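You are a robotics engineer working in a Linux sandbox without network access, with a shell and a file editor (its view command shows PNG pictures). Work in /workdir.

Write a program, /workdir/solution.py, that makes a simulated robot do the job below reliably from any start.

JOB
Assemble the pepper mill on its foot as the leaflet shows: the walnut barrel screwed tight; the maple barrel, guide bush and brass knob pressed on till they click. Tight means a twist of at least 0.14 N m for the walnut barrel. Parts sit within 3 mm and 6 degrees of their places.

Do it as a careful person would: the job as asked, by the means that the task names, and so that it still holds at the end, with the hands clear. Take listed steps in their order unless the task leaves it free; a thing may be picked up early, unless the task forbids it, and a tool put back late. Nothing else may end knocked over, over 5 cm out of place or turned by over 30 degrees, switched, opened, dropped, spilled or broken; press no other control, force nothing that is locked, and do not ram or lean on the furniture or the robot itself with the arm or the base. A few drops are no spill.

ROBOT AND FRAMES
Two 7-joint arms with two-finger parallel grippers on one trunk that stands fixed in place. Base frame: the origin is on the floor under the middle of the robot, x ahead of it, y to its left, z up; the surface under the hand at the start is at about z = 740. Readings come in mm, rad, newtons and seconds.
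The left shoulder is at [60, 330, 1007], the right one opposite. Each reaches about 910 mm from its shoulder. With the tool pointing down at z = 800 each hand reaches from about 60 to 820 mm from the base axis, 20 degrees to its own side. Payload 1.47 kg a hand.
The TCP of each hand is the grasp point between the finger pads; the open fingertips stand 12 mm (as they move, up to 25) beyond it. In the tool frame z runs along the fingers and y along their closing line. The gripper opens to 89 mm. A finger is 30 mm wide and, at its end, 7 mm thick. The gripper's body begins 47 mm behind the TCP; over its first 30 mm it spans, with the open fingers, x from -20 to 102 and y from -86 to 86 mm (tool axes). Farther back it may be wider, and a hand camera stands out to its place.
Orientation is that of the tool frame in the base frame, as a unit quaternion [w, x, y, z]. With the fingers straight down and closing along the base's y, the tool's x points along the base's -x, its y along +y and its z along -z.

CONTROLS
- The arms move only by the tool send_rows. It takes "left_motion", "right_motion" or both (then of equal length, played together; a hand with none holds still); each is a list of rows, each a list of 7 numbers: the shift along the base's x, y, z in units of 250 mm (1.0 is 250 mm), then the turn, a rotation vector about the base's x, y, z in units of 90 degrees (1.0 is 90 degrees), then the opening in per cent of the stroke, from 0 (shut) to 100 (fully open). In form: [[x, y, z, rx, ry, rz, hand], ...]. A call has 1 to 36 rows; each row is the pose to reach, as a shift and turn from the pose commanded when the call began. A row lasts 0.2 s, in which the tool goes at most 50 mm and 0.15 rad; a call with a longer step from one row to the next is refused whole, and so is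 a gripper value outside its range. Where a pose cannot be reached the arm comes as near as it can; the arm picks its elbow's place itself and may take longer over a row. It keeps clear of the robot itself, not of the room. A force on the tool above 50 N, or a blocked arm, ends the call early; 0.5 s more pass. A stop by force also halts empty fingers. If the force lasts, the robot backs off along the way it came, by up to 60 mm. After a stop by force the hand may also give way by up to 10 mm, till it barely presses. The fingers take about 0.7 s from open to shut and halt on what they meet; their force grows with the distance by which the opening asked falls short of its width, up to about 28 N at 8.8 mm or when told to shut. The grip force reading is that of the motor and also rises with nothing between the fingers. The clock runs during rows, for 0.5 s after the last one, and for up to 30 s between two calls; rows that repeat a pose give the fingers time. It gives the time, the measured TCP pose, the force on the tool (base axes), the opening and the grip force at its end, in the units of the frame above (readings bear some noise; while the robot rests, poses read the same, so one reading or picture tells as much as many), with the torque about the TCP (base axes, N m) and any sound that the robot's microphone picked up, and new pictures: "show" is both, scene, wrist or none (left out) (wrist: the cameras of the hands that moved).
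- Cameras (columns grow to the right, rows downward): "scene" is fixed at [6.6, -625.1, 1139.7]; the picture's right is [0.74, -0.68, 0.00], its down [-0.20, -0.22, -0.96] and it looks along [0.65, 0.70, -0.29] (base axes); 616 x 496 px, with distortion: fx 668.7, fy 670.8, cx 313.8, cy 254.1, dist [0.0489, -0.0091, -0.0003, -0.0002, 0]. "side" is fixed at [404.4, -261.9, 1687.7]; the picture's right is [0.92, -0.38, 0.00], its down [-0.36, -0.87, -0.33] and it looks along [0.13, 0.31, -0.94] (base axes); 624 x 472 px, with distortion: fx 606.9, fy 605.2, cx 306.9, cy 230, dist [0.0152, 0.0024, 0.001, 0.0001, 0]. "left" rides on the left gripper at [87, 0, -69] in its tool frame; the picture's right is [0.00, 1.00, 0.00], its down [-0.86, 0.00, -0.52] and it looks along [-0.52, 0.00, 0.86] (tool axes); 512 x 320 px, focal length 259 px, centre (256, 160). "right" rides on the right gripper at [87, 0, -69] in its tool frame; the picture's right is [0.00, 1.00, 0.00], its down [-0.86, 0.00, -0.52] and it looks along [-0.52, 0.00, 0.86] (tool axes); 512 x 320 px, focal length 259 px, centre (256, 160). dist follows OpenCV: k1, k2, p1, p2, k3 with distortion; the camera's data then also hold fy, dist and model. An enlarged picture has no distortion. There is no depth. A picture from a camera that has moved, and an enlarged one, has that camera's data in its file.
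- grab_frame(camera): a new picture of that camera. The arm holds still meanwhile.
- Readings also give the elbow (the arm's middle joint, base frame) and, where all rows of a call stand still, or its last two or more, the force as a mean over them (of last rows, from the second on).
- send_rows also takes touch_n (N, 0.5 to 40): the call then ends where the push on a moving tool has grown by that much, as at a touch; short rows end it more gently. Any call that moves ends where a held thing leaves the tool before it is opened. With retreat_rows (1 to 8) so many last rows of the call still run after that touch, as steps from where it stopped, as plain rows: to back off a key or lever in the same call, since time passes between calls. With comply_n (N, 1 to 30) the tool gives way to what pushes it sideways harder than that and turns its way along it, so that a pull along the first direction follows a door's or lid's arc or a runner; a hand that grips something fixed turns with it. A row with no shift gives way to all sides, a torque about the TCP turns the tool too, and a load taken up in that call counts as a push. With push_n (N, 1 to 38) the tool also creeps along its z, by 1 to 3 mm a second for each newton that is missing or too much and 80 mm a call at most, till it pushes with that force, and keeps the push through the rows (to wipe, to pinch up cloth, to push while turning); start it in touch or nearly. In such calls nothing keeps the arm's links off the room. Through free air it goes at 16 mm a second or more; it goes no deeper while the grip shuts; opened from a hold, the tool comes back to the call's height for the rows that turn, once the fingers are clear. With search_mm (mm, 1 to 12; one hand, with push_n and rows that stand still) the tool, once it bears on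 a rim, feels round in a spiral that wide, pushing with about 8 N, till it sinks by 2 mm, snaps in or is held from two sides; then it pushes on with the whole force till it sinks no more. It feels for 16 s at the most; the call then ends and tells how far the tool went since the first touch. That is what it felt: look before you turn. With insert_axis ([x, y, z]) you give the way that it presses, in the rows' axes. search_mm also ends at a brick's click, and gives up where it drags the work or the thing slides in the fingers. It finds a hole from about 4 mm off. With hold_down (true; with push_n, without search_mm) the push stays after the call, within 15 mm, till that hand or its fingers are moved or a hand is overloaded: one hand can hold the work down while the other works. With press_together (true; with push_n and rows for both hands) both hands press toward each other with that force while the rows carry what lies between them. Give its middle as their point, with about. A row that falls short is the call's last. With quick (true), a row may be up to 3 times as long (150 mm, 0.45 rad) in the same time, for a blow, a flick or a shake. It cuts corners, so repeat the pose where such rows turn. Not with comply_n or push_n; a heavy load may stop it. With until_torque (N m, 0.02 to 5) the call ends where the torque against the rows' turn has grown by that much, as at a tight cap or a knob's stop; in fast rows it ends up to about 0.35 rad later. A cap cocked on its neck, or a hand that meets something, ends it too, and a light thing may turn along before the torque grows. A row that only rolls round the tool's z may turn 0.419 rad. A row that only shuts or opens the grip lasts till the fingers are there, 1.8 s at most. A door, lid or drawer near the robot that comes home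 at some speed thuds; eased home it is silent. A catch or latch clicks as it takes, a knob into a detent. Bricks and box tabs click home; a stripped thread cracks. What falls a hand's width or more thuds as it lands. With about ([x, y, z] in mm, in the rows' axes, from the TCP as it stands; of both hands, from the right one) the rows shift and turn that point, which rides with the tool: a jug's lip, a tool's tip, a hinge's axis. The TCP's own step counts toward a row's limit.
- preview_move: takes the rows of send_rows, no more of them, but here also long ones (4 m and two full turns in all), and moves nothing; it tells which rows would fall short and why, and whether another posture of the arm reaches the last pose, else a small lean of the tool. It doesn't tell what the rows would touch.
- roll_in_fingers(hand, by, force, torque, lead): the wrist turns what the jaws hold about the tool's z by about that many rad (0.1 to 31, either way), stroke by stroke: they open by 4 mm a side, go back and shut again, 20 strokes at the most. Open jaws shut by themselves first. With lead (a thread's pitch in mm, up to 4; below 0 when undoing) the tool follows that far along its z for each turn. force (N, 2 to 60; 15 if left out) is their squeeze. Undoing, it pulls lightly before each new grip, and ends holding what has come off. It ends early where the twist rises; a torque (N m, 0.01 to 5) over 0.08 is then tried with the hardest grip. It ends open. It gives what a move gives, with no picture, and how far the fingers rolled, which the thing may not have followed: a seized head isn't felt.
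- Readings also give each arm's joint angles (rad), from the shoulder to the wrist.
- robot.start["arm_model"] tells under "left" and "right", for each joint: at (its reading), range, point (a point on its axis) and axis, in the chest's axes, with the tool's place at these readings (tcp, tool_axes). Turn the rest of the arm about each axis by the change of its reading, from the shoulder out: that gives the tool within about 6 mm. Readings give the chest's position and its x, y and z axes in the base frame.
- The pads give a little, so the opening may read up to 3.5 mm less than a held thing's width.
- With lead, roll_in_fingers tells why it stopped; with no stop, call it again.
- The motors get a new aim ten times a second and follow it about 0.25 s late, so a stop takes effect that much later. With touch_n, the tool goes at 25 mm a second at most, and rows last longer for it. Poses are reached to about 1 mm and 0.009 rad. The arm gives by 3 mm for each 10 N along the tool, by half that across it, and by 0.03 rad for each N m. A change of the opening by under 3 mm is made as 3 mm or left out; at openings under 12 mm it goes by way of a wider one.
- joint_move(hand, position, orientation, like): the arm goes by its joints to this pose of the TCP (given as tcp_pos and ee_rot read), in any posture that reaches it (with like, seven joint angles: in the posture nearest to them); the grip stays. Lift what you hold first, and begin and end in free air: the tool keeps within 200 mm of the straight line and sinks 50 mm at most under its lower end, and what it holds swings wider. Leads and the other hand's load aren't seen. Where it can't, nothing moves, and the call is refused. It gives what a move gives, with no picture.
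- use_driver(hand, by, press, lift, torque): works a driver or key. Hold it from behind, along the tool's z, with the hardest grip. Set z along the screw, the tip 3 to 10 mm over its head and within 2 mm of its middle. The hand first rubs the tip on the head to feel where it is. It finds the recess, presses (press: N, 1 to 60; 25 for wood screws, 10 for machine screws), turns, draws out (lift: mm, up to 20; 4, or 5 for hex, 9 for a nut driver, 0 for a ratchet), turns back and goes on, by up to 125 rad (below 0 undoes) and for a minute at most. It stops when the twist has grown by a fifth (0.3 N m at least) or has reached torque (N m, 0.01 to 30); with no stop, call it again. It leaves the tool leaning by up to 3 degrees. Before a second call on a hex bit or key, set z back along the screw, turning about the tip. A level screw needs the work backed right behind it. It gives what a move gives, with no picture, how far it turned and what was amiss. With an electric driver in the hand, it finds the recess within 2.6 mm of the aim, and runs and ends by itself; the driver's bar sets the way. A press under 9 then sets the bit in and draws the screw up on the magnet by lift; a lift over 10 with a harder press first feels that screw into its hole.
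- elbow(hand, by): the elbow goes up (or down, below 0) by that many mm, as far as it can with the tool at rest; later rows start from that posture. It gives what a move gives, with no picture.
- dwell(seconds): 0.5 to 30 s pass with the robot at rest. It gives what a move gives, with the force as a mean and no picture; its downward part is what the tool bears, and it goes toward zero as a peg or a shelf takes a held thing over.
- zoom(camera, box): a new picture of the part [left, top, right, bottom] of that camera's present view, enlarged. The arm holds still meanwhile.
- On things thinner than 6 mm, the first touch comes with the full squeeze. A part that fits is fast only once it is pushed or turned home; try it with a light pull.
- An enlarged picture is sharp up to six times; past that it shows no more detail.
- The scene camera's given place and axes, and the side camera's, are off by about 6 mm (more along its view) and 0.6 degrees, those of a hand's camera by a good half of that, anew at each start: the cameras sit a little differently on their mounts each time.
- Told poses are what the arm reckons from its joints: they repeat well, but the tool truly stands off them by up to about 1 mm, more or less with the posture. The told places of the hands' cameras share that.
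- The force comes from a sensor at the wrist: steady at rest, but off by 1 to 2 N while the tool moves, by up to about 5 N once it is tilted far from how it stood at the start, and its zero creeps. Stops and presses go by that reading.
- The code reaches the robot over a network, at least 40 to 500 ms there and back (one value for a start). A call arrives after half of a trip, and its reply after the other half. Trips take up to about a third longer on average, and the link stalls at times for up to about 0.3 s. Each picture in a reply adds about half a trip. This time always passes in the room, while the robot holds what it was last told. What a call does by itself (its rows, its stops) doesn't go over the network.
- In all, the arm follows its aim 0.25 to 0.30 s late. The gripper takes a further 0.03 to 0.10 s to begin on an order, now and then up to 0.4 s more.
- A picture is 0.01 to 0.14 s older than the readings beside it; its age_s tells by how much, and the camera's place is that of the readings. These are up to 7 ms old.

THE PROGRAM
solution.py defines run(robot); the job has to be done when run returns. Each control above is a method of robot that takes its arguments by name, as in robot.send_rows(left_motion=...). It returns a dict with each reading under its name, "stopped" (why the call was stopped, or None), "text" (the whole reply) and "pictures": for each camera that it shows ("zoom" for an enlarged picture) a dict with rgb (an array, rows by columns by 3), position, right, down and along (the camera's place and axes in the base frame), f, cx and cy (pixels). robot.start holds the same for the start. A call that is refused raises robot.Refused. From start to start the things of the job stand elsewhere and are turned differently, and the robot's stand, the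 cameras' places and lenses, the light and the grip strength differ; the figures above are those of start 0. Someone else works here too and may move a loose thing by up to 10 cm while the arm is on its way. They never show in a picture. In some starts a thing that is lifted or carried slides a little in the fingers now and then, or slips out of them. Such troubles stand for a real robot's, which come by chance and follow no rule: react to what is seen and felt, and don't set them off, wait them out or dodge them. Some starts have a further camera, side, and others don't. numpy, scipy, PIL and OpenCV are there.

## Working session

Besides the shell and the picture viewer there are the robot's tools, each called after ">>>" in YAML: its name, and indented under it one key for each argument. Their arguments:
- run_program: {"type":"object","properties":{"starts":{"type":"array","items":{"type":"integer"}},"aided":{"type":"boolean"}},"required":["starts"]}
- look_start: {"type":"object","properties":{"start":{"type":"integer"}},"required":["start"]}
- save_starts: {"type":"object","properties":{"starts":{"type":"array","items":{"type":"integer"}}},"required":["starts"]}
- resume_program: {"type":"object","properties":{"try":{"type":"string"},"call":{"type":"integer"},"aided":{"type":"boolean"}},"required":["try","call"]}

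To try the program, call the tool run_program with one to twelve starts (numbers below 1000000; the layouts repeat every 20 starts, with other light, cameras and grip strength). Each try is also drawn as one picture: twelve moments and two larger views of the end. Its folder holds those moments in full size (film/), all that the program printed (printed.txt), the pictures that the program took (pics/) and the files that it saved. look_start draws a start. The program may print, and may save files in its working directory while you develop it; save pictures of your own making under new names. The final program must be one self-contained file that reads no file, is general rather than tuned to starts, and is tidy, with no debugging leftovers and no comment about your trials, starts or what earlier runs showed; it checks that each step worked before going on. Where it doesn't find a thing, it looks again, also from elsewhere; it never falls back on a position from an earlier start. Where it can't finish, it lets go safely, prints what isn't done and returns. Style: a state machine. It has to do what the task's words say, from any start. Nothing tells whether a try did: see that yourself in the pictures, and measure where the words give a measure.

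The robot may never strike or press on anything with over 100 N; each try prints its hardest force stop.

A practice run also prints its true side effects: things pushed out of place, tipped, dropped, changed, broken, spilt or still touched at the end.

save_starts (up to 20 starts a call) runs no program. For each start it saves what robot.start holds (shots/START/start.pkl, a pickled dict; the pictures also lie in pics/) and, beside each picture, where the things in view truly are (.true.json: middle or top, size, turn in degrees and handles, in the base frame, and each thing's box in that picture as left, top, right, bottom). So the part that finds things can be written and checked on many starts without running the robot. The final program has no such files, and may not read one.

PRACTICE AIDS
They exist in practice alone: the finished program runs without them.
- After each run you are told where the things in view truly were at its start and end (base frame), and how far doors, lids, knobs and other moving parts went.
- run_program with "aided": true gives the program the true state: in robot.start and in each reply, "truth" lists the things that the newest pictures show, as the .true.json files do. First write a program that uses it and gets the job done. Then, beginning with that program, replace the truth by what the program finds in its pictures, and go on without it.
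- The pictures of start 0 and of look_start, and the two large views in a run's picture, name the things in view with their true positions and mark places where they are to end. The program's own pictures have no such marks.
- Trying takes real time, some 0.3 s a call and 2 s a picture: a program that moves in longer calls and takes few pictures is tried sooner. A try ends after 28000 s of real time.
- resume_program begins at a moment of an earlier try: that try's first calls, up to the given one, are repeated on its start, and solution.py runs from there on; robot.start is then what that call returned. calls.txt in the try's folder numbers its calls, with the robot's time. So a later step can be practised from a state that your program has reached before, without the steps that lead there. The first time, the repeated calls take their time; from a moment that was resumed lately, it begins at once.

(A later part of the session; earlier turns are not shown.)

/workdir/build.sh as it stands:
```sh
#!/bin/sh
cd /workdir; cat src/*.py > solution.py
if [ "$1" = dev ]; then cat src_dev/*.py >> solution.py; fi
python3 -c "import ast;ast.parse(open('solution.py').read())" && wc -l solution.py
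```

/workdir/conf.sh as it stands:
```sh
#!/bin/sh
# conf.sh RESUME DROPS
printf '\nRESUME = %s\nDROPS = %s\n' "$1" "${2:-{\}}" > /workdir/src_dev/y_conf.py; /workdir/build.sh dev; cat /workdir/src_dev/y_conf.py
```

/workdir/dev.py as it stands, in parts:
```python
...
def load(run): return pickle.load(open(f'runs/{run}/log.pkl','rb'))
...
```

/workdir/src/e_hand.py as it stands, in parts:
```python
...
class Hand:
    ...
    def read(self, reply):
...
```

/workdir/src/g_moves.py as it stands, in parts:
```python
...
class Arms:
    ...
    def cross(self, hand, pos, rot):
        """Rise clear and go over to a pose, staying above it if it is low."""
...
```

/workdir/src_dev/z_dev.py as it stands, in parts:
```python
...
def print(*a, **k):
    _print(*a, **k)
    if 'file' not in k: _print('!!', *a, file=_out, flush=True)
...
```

```bash
cd /workdir; for r in runs/040_* runs/039_*; do echo $r dwell=$(grep -c dwell $r/calls.txt) $(grep dwell $r/calls.txt | awk '{printf "%s ",$1}' | python3 -c "
import sys
n=[int(x) for x in sys.stdin.read().split()]
g=[]
for a in n:
    if g and a-g[-1][-1]<=3: g[-1].append(a)
    else: g.append([a])
print([(x[0],len(x)) for x in g])"); done; cat tw.py; grep -n "TIGHT" src/*.py; cat src_dev/z_dev.py | head -90
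```

```text
runs/040_start227 dwell=4 [(248, 4)]
runs/040_start311 dwell=7 [(232, 7)]
runs/040_start332 dwell=2 [(240, 2)]
runs/040_start353 dwell=4 [(228, 2), (261, 2)]
runs/040_start374 dwell=3 [(262, 3)]
runs/040_start395 dwell=8 [(243, 8)]
runs/040_start416 dwell=4 [(244, 4)]
runs/040_start437 dwell=8 [(241, 8)]
runs/040_start458 dwell=2 [(276, 2)]
runs/040_start479 dwell=32 [(199, 11), (257, 11), (285, 7), (328, 3)]
runs/040_start500 dwell=116 [(188, 11), (216, 11), (244, 11), (272, 11), (300, 11), (327, 11), (355, 11), (382, 11), (410, 11), (438, 11), (466, 6)]
runs/039_start101 dwell=2 [(237, 2)]
runs/039_start122 dwell=3 [(233, 3)]
runs/039_start143 dwell=2 [(231, 2)]
runs/039_start164 dwell=2 [(232, 2)]
runs/039_start185 dwell=2 [(232, 2)]
runs/039_start206 dwell=2 [(232, 2)]
runs/039_start227 dwell=0 []
runs/039_start248 dwell=2 [(239, 2)]
runs/039_start269 dwell=5 [(242, 5)]
runs/039_start290 dwell=6 [(255, 6)]
import sys,re,glob,numpy as np
for pat in sys.argv[1:]:
  for f in sorted(glob.glob(f'/workdir/runs/{pat}*/trace.txt')):
    L=open(f).read().split('\n'); rows=[]
    for i,l in enumerate(L):
        if ' twist ' in l:
            v=[np.array(x.split(),float) for x in re.findall(r'\[(.*?)\]',l)]
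            free='grip' in L[i-1] and 'asked 45' in L[i-1]
            if free: z=v; side=L[i-1].split()[2]; rows.append('|')
            else: rows.append('%.2f/%.2f'%(v[1][2]-z[1][2],v[3][2]-z[3][2]))
    print(f.split('/')[-2],side,*rows)
src/a_head.py:23:TIGHT = 0.18            # N m, with a margin over the 0.14 asked for
src/h_job.py:436:            if self.twist(axis) - free > TIGHT:


# ---- development wrapper
import pickle, sys, time, traceback
np.set_printoptions(precision=2, suppress=True, linewidth=200)
_out = open('trace.txt', 'w')
def say(*a): print(*a, file=_out, flush=True)
_print = print
def print(*a, **k):
    _print(*a, **k)
    if 'file' not in k: _print('!!', *a, file=_out, flush=True)
class Rec:
    def __init__(s, r):
        s.r = r; s.start = r.start; s.Refused = r.Refused; s.log = []; s.truth = {}; s.t = 0; s.note(r.start)
    def note(s, rep):
        t = rep.get('truth')
        if t:
            for x in (t.get('things', t) if isinstance(t, dict) else t): s.truth[x['name']] = dict(x, at=len(s.log))
        s.t = rep.get('time') or s.t
    def __getattr__(s, m):
        def call(**kw):
            try: rep = getattr(s.r, m)(**kw)
            except s.Refused as e:
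                s.log.append((m, kw, str(e))); raise
            q = dict(rep); q['pictures'] = {c: {k: v for k, v in p.items() if k != 'rgb'} for c, p in (rep.get('pictures') or {}).items()}
            s.log.append((m, kw, q)); s.note(rep)
            odd = [l[:150] for l in (rep.get('text') or '').split('\n') if l and not l.startswith(('left_', 'right_', 'time', 'chest')) and 'joints allow' not in l]
            if odd and m != 'zoom': say('    #%d %s' % (len(s.log), m), odd)
            return rep
        return call
    def true(s, name):
        t = [t for k, t in s.truth.items() if name in k and not (name == 'coil' and 'seat' in k) and t['at'] == len(s.log)]
        return '' if not t else 'TRUE %s z%s t%s' % (t[0]['centre'][:2], t[0]['foot_top_z'], t[0]['tilt'])
REC = None; FITS = []; HOOK = []
_locate = locate
def locate(shape, view, mean, sigma, **k):
    pose, share = _locate(shape, view, mean, sigma, **k); FITS.append((pose, share))
    if isinstance(shape, Fingers): say('  fingers', pose[:3], round(share, 2))
    return pose, share
_sight_of = sight_of
def sight_of(name, shape, view, mean, sigma, *o):
    FITS.clear()
    try: return _sight_of(name, shape, view, mean, sigma, *o)
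    finally:
        p, share = max(FITS, key=lambda f: f[1])
        say('  #%d see %-6s' % (len(REC.log), name), p[:3], 'lean', np.degrees(np.arcsin(p[3:5])).round(1) if p[5] > .7 else p[3:], 'd', p[:3] - mean[:3], 'share %.2f' % share, 'first %.2f' % FITS[0][1] if len(FITS) > 1 else '', REC.true(name))
        for h in HOOK: h(name, shape, view, mean, p, share)
_crossing = crossing
def crossing(*a):
    p = _crossing(*a); say('        ->', p); return p
_things_in = things_in
def things_in(*a):
    f = _things_in(*a); say('  #%d survey' % len(REC.log), {n: (round(float(s), 2), *[int(round(v)) for v in p[:2]]) for n, (s, p) in f.items()}); return f
import io
STATES = []
class _P(pickle.Pickler):
    def persistent_id(s, o):
        if o is REC: return 'REC'
        if isinstance(o, type) and globals().get(o.__name__) is o and o.__name__ in 'Job Hand Board Tracker Shape Sight Part'.split(): return o.__name__
class _U(pickle.Unpickler):
    def persistent_load(s, n): return globals()[n]
def keep(job, m):
    b = io.BytesIO(); _P(b).dump(job); STATES.append((len(REC.log), m, b.getvalue()))
def induce(job, m):
    how = DROPS.get((job.name, m))
    if how is None or not job.hand.load: return
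    del DROPS[job.name, m]; h = job.hand
    (x, y, z), roll = how
    spot = np.r_[job.board.middle + [x, y * h.sign], BOARD_HEIGHT + z]
    level, rot = h.attitude(spot, 75), h.attitude(spot, 75, TILT - roll)
    pos = spot - rot @ ((shape_of(job.name).middle(h.load_pose()) - h.pos) @ h.rot)
    h.move(h.aim + 90 * UP); h.move(np.r_[pos[:2], h.aim[2]], level); h.move(h.aim, rot); h.sink(pos, 4)
    h.load = None; h.grip(h.opening + 20); REC.dwell(seconds=2)
    raise Slipped('induced drop')
def _wrap(cls, m, text):
    f = getattr(cls, m)
    def g(self, *a, **k):
        if cls is Job:
            say('== %s %s  #%d t=%.0f' % (m, self.name, len(REC.log), REC.t)); keep(self, m); induce(self, m)
        r = f(self, *a, **k)
        if text: say('  #%d %s' % (len(REC.log), m), text(self, r, a))
        return r
    setattr(cls, m, g)
for m in 'find_board find_fingers survey calibrate search sight_mill pick carry aim lower back_off return_to_mill press hold_mill screw recover hand_over finish give_up'.split(): _wrap(Job, m, None)
_note = Job.note
def note(s, t):
    if not isinstance(t, Setback): say(traceback.format_exc())
    _note(s, t)
Job.note = note
_wrap(Job, 'choose', lambda s, r, a: '%s pose %s pick turn %.0f x %.2f mill turn %.0f' % (s.hand.side, s.last_seen, s.hand.turn(s.last_seen[:3], s.pick_rot), s.pick_rot[2, 0], s.hand.turn(s.board.mill, s.mill_rot)))
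```

```bash
cd /workdir; ./conf.sh None "{}"; sed -n 90,140p src_dev/z_dev.py
```

```text
1721 solution.py

RESUME = None
DROPS = {}
_wrap(Job, 'choose', lambda s, r, a: '%s pose %s pick turn %.0f x %.2f mill turn %.0f' % (s.hand.side, s.last_seen, s.hand.turn(s.last_seen[:3], s.pick_rot), s.pick_rot[2, 0], s.hand.turn(s.board.mill, s.mill_rot)))
_wrap(Job, 'inspect', lambda s, r, a: s.board.loose[s.name])
_wrap(Job, 'put_down', lambda s, r, a: '%s turn %.0f x %.2f' % (s.last_seen, s.hand.turn(s.hand.pos, s.hand.rot), s.hand.rot[2, 0]))
_wrap(Hand, 'swing', lambda s, r, a: '%s %s' % (s.side, np.array(s.joints)))
_sightings = sightings
def sightings(*a):
    f = _sightings(*a)
    if len(a) > 5: say('  #%d tile' % len(REC.log), *['%.2f %s' % (s, p) for s, p, _ in sorted(f, key=lambda x: -x[0])[:3]])
    return f
_evidence = evidence
def evidence(shape, view, guess):
    e = _evidence(shape, view, guess); say('     evidence', guess[3:], '%.0f' % e, FITS[-1][0][:3], '%.2f' % FITS[-1][1]); return e
_twist = Job.twist
def twist(s, axis):
    r = _twist(s, axis); say('      #%d twist %.3f' % (len(REC.log), r), *[x for h in s.hands for x in (h.force, h.torque)]); return r
Job.twist = twist
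_wrap(Job, 'check', lambda s, r, a: '')
_wrap(Hand, 'calibrate_turn', lambda s, r, a: '%s %s eye %s turn %s' % (s.side, r, s.eye - CAMERA_PLACE, np.degrees(Rotation.from_matrix(s.axes.T @ CAMERA_AXES).as_rotvec())))
_wrap(Hand, 'sink', lambda s, r, a: '%s touched %s pos %s load %s F %s op %.1f' % (s.side, r, s.pos, s.load_pose()[:3] if s.load else '', s.force, s.opening))
_wrap(Hand, 'push', lambda s, r, a: 'sunk %.1f clicks %d' % (r, s.clicks))
_wrap(Hand, 'grip', lambda s, r, a: '%s asked %.0f opening %.1f pos %s' % (s.side, a[0], s.opening, s.pos))
_send = Hand.send
def send(self, shifts, turns=None, pressing=False, **o):
    r = _send(self, shifts, turns, pressing, **o)
    if pressing or 'until_torque' in o: say('      #%d press' % len(REC.log), self.pos, 'aim', self.aim - self.pos, 'F', self.force, 'T', self.torque)
    return r
Hand.send = send
def run(robot):
    global REC
    REC = Rec(robot); t0 = time.time()
    try:
        if RESUME:
            n, m, b = [s for s in pickle.load(open('/workdir/runs/%s/states.pkl' % RESUME[0], 'rb')) if s[0] == RESUME[1]][RESUME[2]]
            job = _U(io.BytesIO(b)).load(); job.find_board = getattr(job, m); job.run()
        else: Job(REC).run()
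    except Exception: print(traceback.format_exc())
    finally:
        print('calls', len(REC.log), 'robot time', REC.t)
        if type(robot).__name__ != 'Replay': pickle.dump((robot.start, REC.log), open('replies.pkl', 'wb')); pickle.dump(STATES, open('states.pkl', 'wb'))
```

>>> run_program:
  starts: [500,479]
  aided: true

```text
start 500: the program ran to its end; ended at 1266 s after 721 calls; force stops 0; side effects: none; picture: runs/041_start500/film.png
truly, at the start (base frame, mm): mill foot middle [610.0, -45.0, 766.0], turned -90.0 degrees; grinder shaft middle [660.0, 50.0, 830.0], turned -90.0 degrees; coil spring middle [485.0, 45.0, 761.0], turned -90.0 degrees; ring burr middle [485.0, 135.0, 765.0], turned -90.0 degrees; blue spring seat middle [575.0, 55.0, 758.0], turned -90.0 degrees; purple band middle [485.0, -145.0, 758.0], turned -90.0 degrees; domed mill head middle [590.0, -240.0, 771.0], turned -90.0 degrees; steel collar middle [565.0, -150.0, 758.0], turned -90.0 degrees; walnut barrel middle [655.0, -150.0, 788.0], turned -90.0 degrees; maple barrel middle [655.0, 140.0, 775.0], turned -90.0 degrees; guide bush middle [485.0, -235.0, 762.0], turned -90.0 degrees; brass knob middle [565.0, 140.0, 763.0], turned -90.0 degrees; assembly board middle [570.0, -45.0, 747.0], turned -90.0 degrees
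truly, at the end (base frame, mm): mill foot middle [610.0, -47.0, 766.0], turned -91.0 degrees; grinder shaft middle [610.0, -47.0, 838.0], turned -101.0 degrees; coil spring middle [610.0, -48.0, 783.0], turned -93.0 degrees; ring burr middle [610.0, -47.0, 773.0], turned -100.0 degrees; blue spring seat middle [610.0, -47.0, 794.0], turned -99.0 degrees; purple band middle [610.0, -47.0, 825.0], turned -86.0 degrees; domed mill head middle [610.0, -47.0, 888.0], turned -72.0 degrees; steel collar middle [610.0, -47.0, 909.0], turned -84.0 degrees; walnut barrel middle [610.0, -47.0, 804.0], turned -95.0 degrees; maple barrel middle [610.0, -47.0, 850.0], turned -107.0 degrees; guide bush middle [610.0, -47.0, 872.0], turned -75.0 degrees; brass knob middle [610.0, -47.0, 923.0], turned -104.0 degrees; yellow cloth middle [595.0, 410.0, 762.0], its own corners [[538.0, 470.0, 741.0], [489.0, 369.0, 744.0], [673.0, 409.0, 741.0], [638.0, 522.0, 741.0]], 24% lying open; assembly board middle [570.0, -45.0, 747.0], turned -90.0 degrees
calls 721 robot time 1266.2

start 479: the program ran to its end; ended at 1134 s after 544 calls; force stops 0; side effects: none; picture: runs/041_start479/film.png
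truly, at the start (base frame, mm): mill foot middle [680.0, 6.0, 766.0], turned -88.0 degrees; grinder shaft middle [727.0, 103.0, 830.0], turned -88.0 degrees; coil spring middle [553.0, 93.0, 761.0], turned -88.0 degrees; ring burr middle [550.0, 183.0, 765.0], turned -88.0 degrees; blue spring seat middle [642.0, 105.0, 758.0], turned -88.0 degrees; purple band middle [558.0, -97.0, 758.0], turned -88.0 degrees; domed mill head middle [666.0, -189.0, 771.0], turned -88.0 degrees; steel collar middle [638.0, -100.0, 758.0], turned -88.0 degrees; walnut barrel middle [728.0, -97.0, 788.0], turned -88.0 degrees; maple barrel middle [720.0, 193.0, 775.0], turned -88.0 degrees; guide bush middle [561.0, -187.0, 762.0], turned -88.0 degrees; brass knob middle [630.0, 190.0, 763.0], turned -88.0 degrees; assembly board middle [640.0, 5.0, 747.0], turned -88.0 degrees
truly, at the end (base frame, mm): mill foot middle [682.0, 7.0, 766.0], turned -88.0 degrees; grinder shaft middle [682.0, 6.0, 838.0], turned -101.0 degrees; coil spring middle [682.0, 6.0, 783.0], turned -102.0 degrees; ring burr middle [682.0, 6.0, 773.0], turned -109.0 degrees; blue spring seat middle [682.0, 7.0, 794.0], turned -86.0 degrees; purple band middle [682.0, 7.0, 825.0], turned -90.0 degrees; domed mill head middle [682.0, 7.0, 888.0], turned -72.0 degrees; steel collar middle [682.0, 6.0, 909.0], turned -72.0 degrees; walnut barrel middle [682.0, 7.0, 804.0], turned -93.0 degrees; maple barrel middle [682.0, 7.0, 850.0], turned -104.0 degrees; guide bush middle [682.0, 7.0, 872.0], turned -76.0 degrees; brass knob middle [682.0, 6.0, 923.0], turned -137.0 degrees; yellow cloth middle [645.0, 460.0, 762.0], its own corners [[588.0, 520.0, 741.0], [539.0, 419.0, 744.0], [724.0, 459.0, 741.0],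 [688.0, 572.0, 741.0]], 24% lying open
Setback: the purple band is not where it should be
Setback: the brass knob slipped out of the fingers
calls 544 robot time 1134.2
```

```bash
cd /workdir; ./build.sh; python3 tw.py 041; awk '/== hold_mill/,/== choose band/' runs/041_start500/trace.txt | cut -c1-190 | (head -75; echo ...; tail -45)
```

```text
1590 solution.py
041_start479 left | 0.17/-0.16 0.21/-0.18
041_start500 right | -0.01/0.01 -0.01/0.04 -0.02/0.04 -0.02/0.05 -0.02/0.06 -0.01/0.06 -0.02/0.07 -0.04/0.08 -0.01/0.08 0.01/0.08 | -0.05/0.04 -0.08/0.05 -0.04/0.06 -0.06/0.05 -0.05/0.07 -0.02/0.05 -0.04/0.08 -0.06/0.11 -0.05/0.10 -0.04/0.13 | -0.04/0.03 -0.01/0.04 -0.02/0.04 -0.02/0.05 -0.02/0.06 -0.02/0.06 -0.03/0.06 -0.02/0.06 -0.01/0.07 -0.02/0.10 | -0.07/0.04 -0.06/0.04 -0.05/0.04 -0.07/0.06 -0.06/0.05 -0.04/0.05 -0.08/0.07 -0.08/0.09 -0.08/0.09 -0.05/0.09 | -0.01/0.02 0.00/0.03 -0.03/0.04 -0.03/0.04 -0.01/0.05 0.00/0.06 0.01/0.05 -0.01/0.06 -0.01/0.07 0.00/0.08 | -0.02/0.02 -0.02/0.02 0.00/0.05 0.00/0.03 -0.02/0.04 -0.03/0.05 -0.01/0.06 -0.02/0.07 -0.03/0.07 -0.03/0.10 | -0.03/0.02 0.01/0.02 -0.03/0.03 0.02/0.04 -0.01/0.06 -0.04/0.07 -0.02/0.07 0.00/0.09 0.00/0.08 -0.04/0.11 | -0.05/0.04 -0.04/0.05 -0.03/0.06 0.00/0.08 -0.03/0.07 -0.03/0.07 -0.03/0.08 0.00/0.10 -0.01/0.10 0.00/0.13 | -0.01/0.02 -0.04/0.03 -0.02/0.05 -0.01/0.05 0.00/0.06 -0.04/0.05 -0.03/0.08 -0.04/0.08 -0.07/0.09 -0.06/0.11 | 0.01/0.04 -0.01/0.05 0.00/0.04 0.02/0.07 0.02/0.08 -0.02/0.07 -0.01/0.09 -0.01/0.10 -0.01/0.09 0.01/0.11 | -0.05/0.04 -0.03/0.02 -0.04/0.04 -0.04/0.03 -0.06/0.04 -0.05/0.03 -0.05/0.07 -0.05/0.08 -0.04/0.09 -0.04/0.10 | -0.15/0.17 -0.19/0.18
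== hold_mill walnut  #160 t=307
  #163 swing right [-0.02 -0.37  0.04  2.15  0.01  1.37  2.17]
  #164 swing left [ 0.06 -0.37  0.01  2.14  0.01  1.37  2.17]
  #166 see foot   [607.9  -44.63 754.41] lean [0.3 0.4] d [-1.33  0.44  0.41] share 0.84  TRUE [610.0, -45.0] z[754.0, 778.0] t0
        -> [607.94 -44.88 754.19]
  #168 see foot   [608.55 -43.72 754.82] lean [ 0.3 -0.1] d [0.61 1.16 0.63] share 0.67  TRUE [610.0, -45.0] z[754.0, 778.0] t0
        -> [608.39 -44.12 754.69]
  #170 see foot   [609.03 -44.73 754.77] lean [0.2 0.1] d [ 0.64 -0.61  0.08] share 0.72  TRUE [610.0, -45.0] z[754.0, 778.0] t0
        -> [608.7  -44.25 754.7 ]
  #171 sink left touched False pos [606.83 -29.04 782.25] load  F [0.2 0.3 1.2] op 74.8
  #172 grip left asked 0 opening 56.4 pos [606.23 -29.04 781.55]
  #174 see walnut [609.56 -45.21 775.02] lean [-0.5  0.1] d [ 0.85 -0.96  0.28] share 0.76  TRUE [610.0, -45.0] z[774.0, 843.0] t0
        -> [609.61 -45.04 774.88]
  #176 see walnut [609.61 -45.35 775.04] lean [-0.4  0.1] d [-0.   -0.3   0.15] share 0.80  TRUE [610.0, -45.0] z[774.0, 843.0] t0
        -> [609.62 -45.22 774.97]
  #178 see walnut [609.33 -45.52 774.92] lean [-0.1  0.1] d [-0.28 -0.3  -0.04] share 0.69  TRUE [610.0, -45.0] z[774.0, 843.0] t0
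        -> [609.5  -45.26 774.9 ]
  #179 sink right touched False pos [608.04 -50.96 859.38] load  F [-1.5  0.4  0. ] op 52.1
  #180 grip right asked 0 opening 34.0 pos [607.84 -51.06 859.68]
== screw walnut  #180 t=359
    #181 send_rows ['stopped in row 6 (right hand): the torque grew by the amount asked; the commanded pose is now the measured one']
      #181 press [605.14 -50.16 859.28] aim [0. 0. 0.] F [-1.8  0.1 -0.1] T [ 0.05 -0.13 -0.08]
  #182 grip right asked 45 opening 44.8 pos [605.04 -50.26 859.18]
      #183 twist -0.065 [-0.3 -0.2  1.4] [0.13 0.01 0.02] [-0.8 -0.1 -0.3] [ 0.05 -0.15 -0.1 ]
  #184 grip right asked 0 opening 34.0 pos [605.04 -50.16 859.28]
      #185 press [604.94 -49.96 859.28] aim [ 0.03 -0.11 -0.02] F [-0.7  0.1  0. ] T [ 0.01 -0.13 -0.06]
      #186 twist -0.054 [-0.2  0.   1.2] [0.1  0.   0.01] [-0.9  0.2  0. ] [-0.01 -0.14 -0.09]
      #187 press [604.74 -49.86 859.28] aim [ 0.12 -0.09 -0.02] F [-0.6  0.1  0.1] T [ 0.01 -0.1  -0.06]
      #188 twist -0.038 [-0.2  0.   1.5] [ 0.12 -0.01  0.01] [-0.6 -0.1  0.2] [ 0.   -0.1  -0.06]
      #189 press [604.64 -49.66 859.28] aim [ 0.1  -0.17 -0.02] F [-0.7 -0.4  0.1] T [ 0.04 -0.14 -0.06]
      #190 twist -0.031 [-0.1  0.1  1.3] [0.1 0.  0. ] [-0.8 -0.4  0.2] [ 0.02 -0.13 -0.06]
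      #191 press [604.54 -49.36 859.18] aim [ 0.09 -0.35  0.08] F [-0.9  0.   0. ] T [ 0.06 -0.11 -0.04]
      #192 twist -0.025 [ 0.1 -0.1  1.4] [0.12 0.   0.  ] [-0.7 -0.4  0.1] [ 0.04 -0.1  -0.05]
      #193 press [604.34 -49.06 859.18] aim [ 0.18 -0.53  0.08] F [-0.5 -0.4  0.1] T [ 0.04 -0.11 -0.04]
      #194 twist -0.021 [-0.1  0.5  1.5] [0.11 0.01 0.  ] [-0.8 -0.1  0. ] [ 0.04 -0.11 -0.04]
      #195 press [604.34 -49.16 859.18] aim [ 0.07 -0.31  0.08] F [-0.6 -0.2  0. ] T [ 0.04 -0.09 -0.02]
      #196 twist -0.024 [0.1 0.  1.4] [0.13 0.01 0.01] [-0.6 -0.4 -0.1] [ 0.04 -0.12 -0.04]
      #197 press [604.14 -48.96 859.18] aim [ 0.17 -0.38  0.08] F [-0.3 -0.3  0.2] T [ 0.05 -0.11 -0.02]
      #198 twist -0.016 [-0.1  0.1  1.4] [0.13 0.   0.  ] [-0.5 -0.2  0.1] [ 0.03 -0.09 -0.03]
      #199 press [604.14 -48.86 859.08] aim [ 0.07 -0.35  0.18] F [-0.6 -0.3  0.1] T [ 0.01 -0.07 -0.01]
      #200 twist 0.001 [0.2 0.4 1.5] [ 0.11  0.04 -0.02] [-0.5  0.   0. ] [ 0.02 -0.08 -0.02]
      #201 press [603.94 -48.76 859.08] aim [ 0.17 -0.31  0.18] F [-0.6 -0.2 -0.1] T [ 0.04 -0.12 -0.03]
      #202 twist -0.014 [0.1 0.2 1.3] [0.09 0.   0.01] [-0.6 -0.3 -0.1] [ 0.02 -0.09 -0.02]
      #203 press [603.84 -48.66 859.08] aim [ 0.18 -0.28  0.18] F [-0.6  0.   0.1] T [ 0.03 -0.04  0.01]
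      #204 twist -0.026 [-0.1  0.   1.2] [ 0.1  -0.01  0.03] [-0.5 -0.2  0. ] [ 0.04 -0.07 -0.02]
  #205 grip right asked 45 opening 44.8 pos [604.04 -48.86 859.18]
  #208 grip right asked 0 opening 33.5 pos [612.24 -50.86 859.58]
    #209 send_rows ['stopped in row 13 (right hand): the torque grew by the amount asked; the commanded pose is now the measured one']
      #209 press [606.74 -50.76 859.08] aim [0. 0. 0.] F [-1.5  0.5  0.3] T [-0.07 -0.19 -0.22]
  #210 grip right asked 45 opening 44.8 pos [606.74 -50.76 859.08]
      #211 twist -0.111 [-0.2  0.   1.1] [0.09 0.04 0.  ] [-1.4  0.5 -0.2] [-0.04 -0.21 -0.21]
  #212 grip right asked 0 opening 33.5 pos [606.84 -50.76 859.08]
      #213 press [606.64 -50.76 859.08] aim [-0.01  0.07  0.  ] F [-1.2  0.5  0.1] T [-0.04 -0.19 -0.16]
      #214 twist -0.063 [0.2 0.  1.2] [ 0.11  0.06 -0.05] [-1.3  0.4  0. ] [-0.04 -0.21 -0.17]
      #215 press [606.54 -50.66 859.08] aim [-0.05  0.04  0.  ] F [-1.1  0.5  0.1] T [-0.02 -0.22 -0.16]
      #216 twist -0.038 [0.6 0.2 1.4] [ 0.09  0.1  -0.08] [-1.1  0.4 -0.1] [-0.02 -0.19 -0.16]
      #217 press [606.44 -50.66 859.08] aim [-0.08  0.12  0.  ] F [-1.4  0.4 -0.1] T [-0.02 -0.19 -0.16]
      #218 twist -0.058 [0.2 0.1 1.3] [ 0.09  0.06 -0.04] [-1.3  0.6 -0.1] [-0.02 -0.19 -0.15]
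      #219 press [606.24 -50.46 859.08] aim [-0.01  0.    0.  ] F [-1.2  0.3 -0.3] T [ 0.   -0.2  -0.16]
      #220 twist -0.048 [0.6 0.2 1.3] [ 0.09  0.09 -0.06] [-1.3  0.1 -0.2] [ 0.01 -0.2  -0.16]
      #221 press [605.94 -50.46 858.98] aim [0.16 0.08 0.1 ] F [-1.1  0.  -0.1] T [-0.01 -0.2  -0.14]
      #222 twist -0.046 [0.3 0.2 1.6] [ 0.11  0.07 -0.05] [-1.3  0.2 -0.1] [-0.02 -0.19 -0.14]
      #223 press [605.74 -50.36 858.88] aim [0.23 0.07 0.2 ] F [-1.   0.5 -0.1] T [-0.02 -0.18 -0.15]
      #224 twist -0.071 [0.3 0.  1.4] [ 0.12  0.06 -0.02] [-1.2  0.4  0. ] [-0.03 -0.18 -0.16]
      #225 press [605.74 -50.26 858.88] aim [0.11 0.06 0.2 ] F [-1.1  0.3 -0.1] T [ 0.   -0.18 -0.13]
      #226 twist -0.045 [ 0.4 -0.1  1.2] [ 0.1   0.07 -0.04] [-1.1  0.2 -0.1] [-0.01 -0.18 -0.13]
      #227 press [605.44 -50.16 858.88] aim [0.29 0.05 0.2 ] F [-0.8 -0.1 -0.1] T [-0.01 -0.16 -0.09]
      #228 twist -0.020 [0.3 0.2 1.4] [ 0.11  0.08 -0.06] [-1.   0.  -0.2] [ 0.03 -0.16 -0.1 ]
      #229 press [605.44 -50.06 858.88] aim [0.17 0.05 0.2 ] F [-1.1  0.2 -0.1] T [ 0.01 -0.19 -0.11]
      #230 twist -0.029 [0.4 0.1 1.2] [ 0.1   0.08 -0.05] [-1.2  0.  -0.1] [ 0.01 -0.18 -0.11]
      #231 press [605.44 -49.86 859.08] aim [ 0.05 -0.05  0.  ] F [-1.   0.1 -0.1] T [ 0.05 -0.11 -0.08]
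      #232 twist -0.018 [0.4 0.1 1.2] [ 0.09  0.07 -0.04] [-0.9 -0.2 -0.1] [ 0.04 -0.15 -0.08]
  #233 grip right asked 45 opening 44.3 pos [605.54 -49.86 859.08]
  #236 grip right asked 0 opening 34.0 pos [612.24 -50.06 858.88]
    #237 send_rows ['stopped in row 12 (right hand): the torque grew by the amount asked; the commanded pose is now the measured one']
...
  #457 grip right asked 45 opening 45.1 pos [606.04 -49.96 855.38]
  #460 grip right asked 0 opening 33.5 pos [612.04 -50.46 855.48]
    #461 send_rows ['stopped in row 13 (right hand): the torque grew by the amount asked; the commanded pose is now the measured one']
      #461 press [606.64 -50.66 854.78] aim [0. 0. 0.] F [-1.6  0.1  0. ] T [ 0.03 -0.2  -0.19]
  #462 grip right asked 45 opening 44.3 pos [606.64 -50.66 854.78]
      #463 twist -0.108 [-0.7  0.5  1.2] [0.05 0.01 0.03] [-1.4 -0.1 -0.1] [ 0.02 -0.21 -0.17]
  #464 grip right asked 0 opening 33.5 pos [606.64 -50.76 854.88]
      #465 press [606.54 -50.76 854.78] aim [-0.03  0.15  0.02] F [-1.3  0.   0. ] T [ 0.04 -0.24 -0.13]
      #466 twist -0.059 [-0.1  0.5  1.3] [ 0.08  0.04 -0.02] [-1.4 -0.1  0. ] [ 0.03 -0.23 -0.13]
      #467 press [606.44 -50.66 854.78] aim [-0.07  0.12  0.02] F [-1.4  0.  -0.1] T [ 0.01 -0.23 -0.15]
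      #468 twist -0.079 [-0.1  0.4  1.5] [0.12 0.03 0.  ] [-1.4  0.  -0.1] [ 0.02 -0.22 -0.15]
      #469 press [606.34 -50.56 854.78] aim [-0.1   0.1   0.02] F [-1.2 -0.4 -0.2] T [ 0.04 -0.22 -0.12]
      #470 twist -0.063 [-0.1  0.6  1.4] [ 0.08  0.03 -0.01] [-1.4 -0.2 -0.1] [ 0.04 -0.21 -0.13]
      #471 press [606.24 -50.56 854.78] aim [-0.13  0.19  0.02] F [-1.3 -0.1  0.1] T [ 0.01 -0.22 -0.14]
      #472 twist -0.068 [0.  0.4 1.1] [ 0.06  0.03 -0.01] [-1.4 -0.2  0. ] [ 0.02 -0.22 -0.14]
      #473 press [606.14 -50.46 854.78] aim [-0.15  0.17  0.02] F [-1.5  0.   0. ] T [ 0.03 -0.21 -0.13]
      #474 twist -0.053 [0.  0.5 1.4] [ 0.09  0.06 -0.03] [-1.4  0.  -0.2] [ 0.03 -0.21 -0.13]
      #475 press [606.04 -50.76 854.88] aim [-0.18  0.56 -0.07] F [-1.3 -0.1 -0.1] T [ 0.01 -0.22 -0.13]
      #476 twist -0.063 [-0.1  0.6  1.3] [ 0.07  0.04 -0.02] [-1.3 -0.1  0. ] [ 0.02 -0.21 -0.14]
      #477 press [606.04 -50.66 854.88] aim [-0.3   0.56 -0.07] F [-1.1 -0.3 -0.2] T [ 0.03 -0.21 -0.1 ]
      #478 twist -0.042 [0.  0.4 1.2] [ 0.09  0.05 -0.02] [-1.2 -0.3 -0.2] [ 0.03 -0.2  -0.1 ]
      #479 press [605.94 -50.66 854.88] aim [-0.32  0.65 -0.07] F [-1.2 -0.4 -0.2] T [ 0.06 -0.22 -0.1 ]
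      #480 twist -0.036 [0.  0.4 1.2] [ 0.06  0.04 -0.02] [-1.2 -0.6 -0.2] [ 0.07 -0.2  -0.09]
      #481 press [605.84 -50.56 854.88] aim [-0.34  0.65 -0.07] F [-1.  -0.5 -0.1] T [ 0.05 -0.18 -0.08]
      #482 twist -0.036 [0.  0.6 1. ] [ 0.03  0.03 -0.01] [-1.1 -0.5 -0.1] [ 0.05 -0.18 -0.08]
      #483 press [605.64 -50.36 854.88] aim [-0.25  0.55 -0.07] F [-0.7 -0.5  0. ] T [ 0.03 -0.19 -0.08]
      #484 twist -0.032 [-0.2  0.8  1. ] [ 0.03  0.03 -0.01] [-0.9 -0.4  0. ] [ 0.03 -0.16 -0.07]
  #485 grip right asked 45 opening 44.3 pos [605.64 -50.36 854.88]
  #488 grip right asked 0 opening 34.0 pos [612.24 -50.76 854.38]
    #489 send_rows ['stopped in row 9 (right hand): the torque grew by the amount asked; the commanded pose is now the measured one']
      #489 press [608.64 -52.16 853.78] aim [0. 0. 0.] F [-3.4 -0.2  0. ] T [-0.04 -0.27 -0.44]
  #490 grip right asked 45 opening 44.8 pos [608.64 -52.06 853.78]
      #491 twist -0.139 [-0.2  0.4  1.6] [ 0.09  0.03 -0.01] [-2.4  0.3 -0.2] [-0.03 -0.31 -0.27]
  #492 grip right asked 0 opening 34.0 pos [608.54 -51.96 853.88]
      #493 press [608.24 -51.96 853.88] aim [ 0.2  -0.11 -0.07] F [-2.2  0.3 -0.2] T [-0.04 -0.31 -0.1 ]
      #494 twist 0.025 [0.2 1.  1.6] [ 0.1   0.03 -0.16] [-2.4  0.3 -0.2] [-0.03 -0.3  -0.1 ]
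      #495 press [607.94 -52.06 854.08] aim [ 0.33  0.02 -0.27] F [-1.9  0.3 -0.2] T [-0.04 -0.28 -0.08]
      #496 twist 0.050 [0.  1.  1.6] [ 0.1   0.03 -0.2 ] [-1.9  0.4 -0.3] [-0.04 -0.29 -0.09]
  #497 grip right asked 47 opening 46.7 pos [607.94 -52.06 854.08]
  #499 grip left asked 70 opening 69.1 pos [606.13 -30.54 781.45]
== check walnut  #500 t=854
  #501 see foot   [608.81 -45.81 754.45] lean [-0.  -0.4] d [ 0.11 -1.55 -0.24] share 0.70  TRUE [610.0, -47.0] z[754.0, 778.0] t0
  #501 see walnut [608.72 -46.29 769.72] lean [-0.  -0.1] d [-0.09 -0.48  0.27] share 0.77  TRUE [610.0, -47.0] z[769.0, 838.0] t0
  #501 check 
== choose band  #501 t=854
```

```bash
cd /workdir; cat > tmp/tw2.py <<'E'
import sys,re,glob,pickle,numpy as np
for f in sorted(glob.glob('runs/03[34]_*/replies.pkl')+glob.glob('runs/041_*/replies.pkl')):
    start,log=pickle.load(open(f,'rb'))
    T=open(f.replace('replies.pkl','trace.txt')).read()
    pre=T[:T.index('== screw')]
    axis=np.array(re.findall(r'-> \[(.*?)\]',pre)[-1].split(),float)
    turner=re.findall(r'grip (\w+) asked 0',pre)[-1]; holder='left' if turner=='right' else 'right'
    rows=[]
    for i,(m,kw,q) in enumerate(log):
        if m!='dwell': continue
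        v=np.array([s*(q[h+'_ft_torque'][2]+np.cross(np.array(q[h+'_tcp_pos'])-axis,q[h+'_wrist_force'])[2]/1000) for h,s in((turner,1),(holder,-1))])
        if q[turner+'_opening']>40: z=v; rows.append([])
        else: rows[-1].append(v-z)
    q=[x for m,_,x in log if m=='dwell'][-1]
    print(f.split('/')[1],turner[0],len(rows),' '.join('%.2f/%.2f'%tuple(r) for r in rows[-1]),' gf %.0f %.0f'%(q[turner+'_grip_force'],q[holder+'_grip_force']), '| false max', np.round(np.max([x for r in rows[:-1] for x in r],0),2) if len(rows)>1 else '')
E
python3 tmp/tw2.py
```

```text
033_start21 l 1 0.17/0.19 0.15/0.14 0.17/0.16 0.20/0.19  gf 28 28 | false max 
033_start26 l 1 0.01/0.02 0.18/0.16 0.21/0.21  gf 27 27 | false max 
033_start27 l 1 0.17/0.19  gf 28 28 | false max 
033_start28 l 1 0.16/0.13 0.16/0.14 0.18/0.16 0.17/0.17 0.18/0.16 0.15/0.14 0.04/0.04 0.04/0.03 0.05/0.04 0.21/0.22  gf 28 27 | false max 
033_start29 l 1 0.17/0.16 0.19/0.20  gf 28 28 | false max 
033_start31 r 1 0.11/0.16 0.12/0.15 0.17/0.16 0.14/0.19 0.17/0.21  gf 28 28 | false max 
033_start32 l 1 0.17/0.17 0.19/0.20  gf 28 28 | false max 
033_start33 l 1 0.22/0.26  gf 28 28 | false max 
034_start34 l 1 0.16/0.19 0.19/0.18  gf 28 27 | false max 
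034_start35 r 2 0.20/0.28  gf 28 28 | false max [0.2  0.17]
034_start36 r 1 0.19/0.17 0.16/0.17 0.19/0.18  gf 28 28 | false max 
034_start37 r 1 0.10/0.15 0.01/0.06 0.03/0.06 0.04/0.06 0.16/0.16 0.19/0.18  gf 26 28 | false max 
034_start38 l 1 0.16/0.17 0.16/0.18 0.17/0.21  gf 28 28 | false max 
034_start39 r 1 0.18/0.22  gf 28 28 | false max 
034_start40 r 1 0.17/0.15 0.15/0.16 0.19/0.19  gf 27 27 | false max 
034_start42 l 1 0.16/0.15 0.18/0.16 0.17/0.17 0.20/0.18  gf 28 28 | false max 
034_start43 l 1 0.16/0.14 0.14/0.15 0.17/0.17 0.14/0.16 0.17/0.20  gf 28 28 | false max 
034_start44 l 1 0.16/0.16 0.21/0.18  gf 28 28 | false max 
034_start45 l 1 0.25/0.18  gf 28 28 | false max 
034_start50 r 1 0.14/0.12 0.16/0.14 0.20/0.20  gf 28 27 | false max 
041_start479 l 1 0.17/0.16 0.22/0.18  gf 28 28 | false max 
041_start500 r 12 0.17/0.16 0.18/0.19  gf 28 28 | false max [0.14 0.09]
```

```bash
cd /workdir; sed -n 485,560p src/h_job.py; sed -n 1,75p src/a_head.py; cat src/g_moves.py
```

```text
        return self.put_down

    def put_down(self):
        """Set the load on a free spot: upright if the grip allows, else on its side and turned for a better grip."""
        board, hand, name, options = self.board, self.hand, self.name, []
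        self.tries += 1
        self.in_mill, self.doubtful = False, True
        for spot, tilt, turn in product(board.free_spots(hand.pos), (TILT, TILT - 90), range(20, 341, 10)):
            rot, change = hand.attitude(spot, turn, tilt), abs(turn - hand.turn(hand.aim, hand.aim_rot))
            axis = rot @ hand.load[2]
            if change > 110 or axis[2] < -0.7 or (axis[2] > 0.7 and name == 'shaft'):
                continue
            pose = shape_of(name).resting(spot, UP if axis[2] > 0.7 else unit(axis * [1, 1, 0]))
            worth = 40 if axis[2] > 0.7 else max(board.grip_merit(taker, name, *way) - cost for taker in self.hands
                                                 for cost, *way in ways_to_grip(taker, name, pose))
            pos, rot = hand.carrying(pose, rot)
            options.append((worth + board.merit(hand, hand.points(), pos, rot) - 0.02 * change, pose, pos, rot))
        _, self.last_seen, pos, rot = best_of(options)
        self.cross(hand, pos, rot)
        if not hand.sink(pos + 12 * UP, 5):
            hand.sink(pos - 2 * UP, 1.5)
        self.let_go(hand, self.part.width)
        return self.survey

    def finish(self):
        for hand in (self.hand, self.other):
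            self.park(hand)

    def give_up(self):
        """Put down what is held, take the hands away and tell what is left."""
        try:
            if self.hand.load:
                self.put_down()
            if self.board.middle is not None:
                self.free_hands()
                self.finish()
        except (*MISHAPS, self.robot.Refused) as trouble:
            print(f'The hands are not clear: {trouble}')
        left = [part.title for name, part in PARTS.items() if name not in self.board.built]
        print('Not done: ' + (', '.join(left) or 'parking the hands'))


def run(robot):
    Job(robot).run()
"""Assembles the pepper mill on its foot, in the order of the leaflet.

The hand cameras find every part by fitting its turned outline to the edges in a picture.
A state machine then takes each part through pick, aim, lower, screw or press, and check.
Lengths are in mm; places are in the base frame unless they are said to be in the tool's.
"""

from collections import namedtuple
from contextlib import suppress
from functools import lru_cache
from itertools import product

import cv2
import numpy as np
from scipy.spatial.transform import Rotation

UP = np.array([0.0, 0.0, 1.0])
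TABLE_HEIGHT = 740.0
BOARD_HEIGHT = 754.0    # the sights of each part refine it
TILT = 37               # the hands lean so far that the shaft passes beside them
ROD_TOP = 168.0         # the shaft's tip over the foot's underside
PITCH = 2.5             # of the walnut barrel's thread
TIGHT = 0.18            # N m, with a margin over the 0.14 asked for
HARDEST_PRESS = 40.0    # N

# width: between the fingers. grip, back: the fingers' lowest corner over the part's underside and short of its
# axis. entry, rest, home: its underside over the foot's where it starts to engage, where its weight takes it and
# where it ends. straddle: the opening that sets the fingertips on its top. tint: see tint_of.
Part = namedtuple('Part', 'title width grip back entry rest home straddle clicks tint')
PARTS = {
    'foot': Part('mill foot', 56.8, 1.5, 12, 0, 0, 0, None, False, (-0.57, 0.02, -0.11)),
    'shaft': Part('grinder shaft', 6, 33, 12, 16, 8, 8, None, False, (-0.38, -0.04, -0.08)),
    'coil': Part('coil spring', 12, 2, 3, ROD_TOP, 22, 22, 10, False, (-0.16, -0.06, -0.11)),
    'burr': Part('ring burr', 32, 15.5, 2, 15, 8, 8, 24, False, (-0.08, -0.07, -0.15)),
    'seat': Part('blue spring seat', 28, 0.3, 1.5, ROD_TOP, 36, 36, 10, False, (-0.41, -0.23, -0.40)),
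    'walnut': Part('walnut barrel', 33.8, 53.5, 3, 32, 20, 15, 24, False, (-0.61, 0.01, -0.10)),
    'band': Part('purple band', 47, 0.3, 1, 84, 67, 67, 37, False, (-0.31, 0.04, -0.17)),
    'maple': Part('maple barrel', 53, 22, 3, 84, 83, 75, 28, True, (-0.06, -0.03, -0.04)),
    'bush': Part('guide bush', 32, 7.3, 1.5, ROD_TOP, 112, 110, 12, True, (-0.51, -0.09, -0.19)),
    'head': Part('domed head', 55, 4, 2, ROD_TOP, 117, 117, 10, False, (-0.47, 0.03, -0.10)),
    'collar': Part('steel collar', 26, 0.3, 1, ROD_TOP, 151, 151, 10, False, (-0.11, -0.07, -0.14)),
    'knob': Part('brass knob', 20, 2, 2, ROD_TOP, 161, 159, 0, True, (-0.25, 0.05, 0.16)),
}


# ---------------------------------------------------------------- ways of moving

class Arms:
    """Both hands, and how they get about over the board."""

    def __init__(self, robot, board):
        self.board = board
        self.hands = Hand(robot, 'left'), Hand(robot, 'right')
        self.hand = self.hands[0]       # the one at work

    @property
    def other(self):
        return self.hands[self.hand is self.hands[0]]

    def work_with(self, hand):
        """Give the room over the board to one hand."""
        self.hand = hand
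        self.park(self.other)

    def nearest(self, point):
        return min(self.hands, key=lambda hand: np.linalg.norm(point - hand.shoulder))

    def clear_level(self, hand, pos, rot):
        """The TCP's height on the way to a pose: over everything, or with a load just over what is near the way."""
        turn, levels = Rotation.from_matrix(rot @ hand.aim_rot.T).as_rotvec(), []
        for share in np.linspace(0, 1, 15):
            points = hand.points() @ (turn_by(share * turn) @ hand.aim_rot).T
            points[:, :2] += (hand.aim + share * (pos - hand.aim))[:2]
            tops = self.board.skyline(points, hand.load[0]) if hand.load else BOARD_HEIGHT + ROD_TOP + 3
            levels.append((tops + 15 - points[:, 2]).max())
        return max(levels)

    def cross(self, hand, pos, rot):
        """Rise clear and go over to a pose, staying above it if it is low."""
        if not hand.load and abs(hand.turn(pos, rot) - hand.turn(hand.aim, hand.aim_rot)) > 110:
            self.park(hand, hand.turn(pos, rot))
        level = self.clear_level(hand, pos, rot)
        hand.move(np.r_[hand.aim[:2], max(level, hand.aim[2])])
        if not hand.load:
            hand.settle()
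        hand.move(np.r_[pos[:2], max(level, pos[2])], rot)

    def travel(self, hand, pos, rot):
        self.cross(hand, pos, rot)
        if hand.aim[2] > pos[2] + 1:
            hand.move(pos, rot, touch_n=TOUCH + 1)

    def park(self, hand, turn=None):
        """Take a hand out of the way, pointing down, and give it another turn there if asked."""
        x, y = self.board.middle
        place = np.array([min(x - 110, 430), hand.sign * max(hand.sign * y + 280, 300), 1060])
        if np.linalg.norm(hand.aim - place) > 30:
            self.cross(hand, place, hand.attitude(place, np.clip(hand.turn(hand.aim, hand.aim_rot), 25, 335), 0))
        if turn is not None:
            hand.swing(hand.attitude(place, turn, 0))

    def look_down(self, points, behind=130, aside=0, margin=0):
        """A view of the points from above, behind, and aside toward the middle of the nearer hand's range."""
        middle = points.mean(0)
        hand = self.nearest(middle)
        self.work_with(hand)
        ahead = heading(hand.downward(middle - [130, 0, 0]))[0]
        spot = middle - behind * ahead + [0, np.copysign(aside, 200 * hand.sign - middle[1]), 0]
        spot = np.clip(spot, (260, -380, 0), (590, 380, 0))
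        hand.asked = STROKE
        self.cross(hand, spot, hand.downward(spot))
        return hand.look(points, margin)

    def take(self, hand, name, shape, pose, rot, higher=0.0):
        """Close in on a thing, looking at it on the way, and shut the fingers on it. Gives its pose."""
        part, thing = PARTS[name], Tracker(name, shape, pose, 0.005 if pose[5] == 1 else 0.03)
        pos, tool = grasp(name, pose, rot, higher)
        hand.asked = part.width + 18
        self.cross(hand, pos - (110 * heading(rot)[0] if rot[2, 0] < -0.3 else 70 * rot[:, 2]), tool)
        for spread, short in ((6, 70), (3, 4), (2, 0)):
            thing.look(hand, spread)
            pos = grasp(name, thing.pose, rot, higher)[0]
            if short:
                hand.move(pos - short * tool[:, 2], tool, touch_n=TOUCH + 1)
        if hand.sink(pos, 1.5):
            hand.move(hand.aim + 0.8 * UP)
        hand.grip(part.width - 3.5 if name in SPRINGY else 0)
        if hand.is_empty(name) or hand.opening > part.width + 2:
            raise Lost(f'the fingers missed the {part.title}')
        return thing.pose

    def let_go(self, hand, width):
        """Open the fingers and draw back along them."""
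        hand.load = None
        hand.grip(width + 13)
        hand.move(hand.aim - 65 * hand.aim_rot[:, 2])
```

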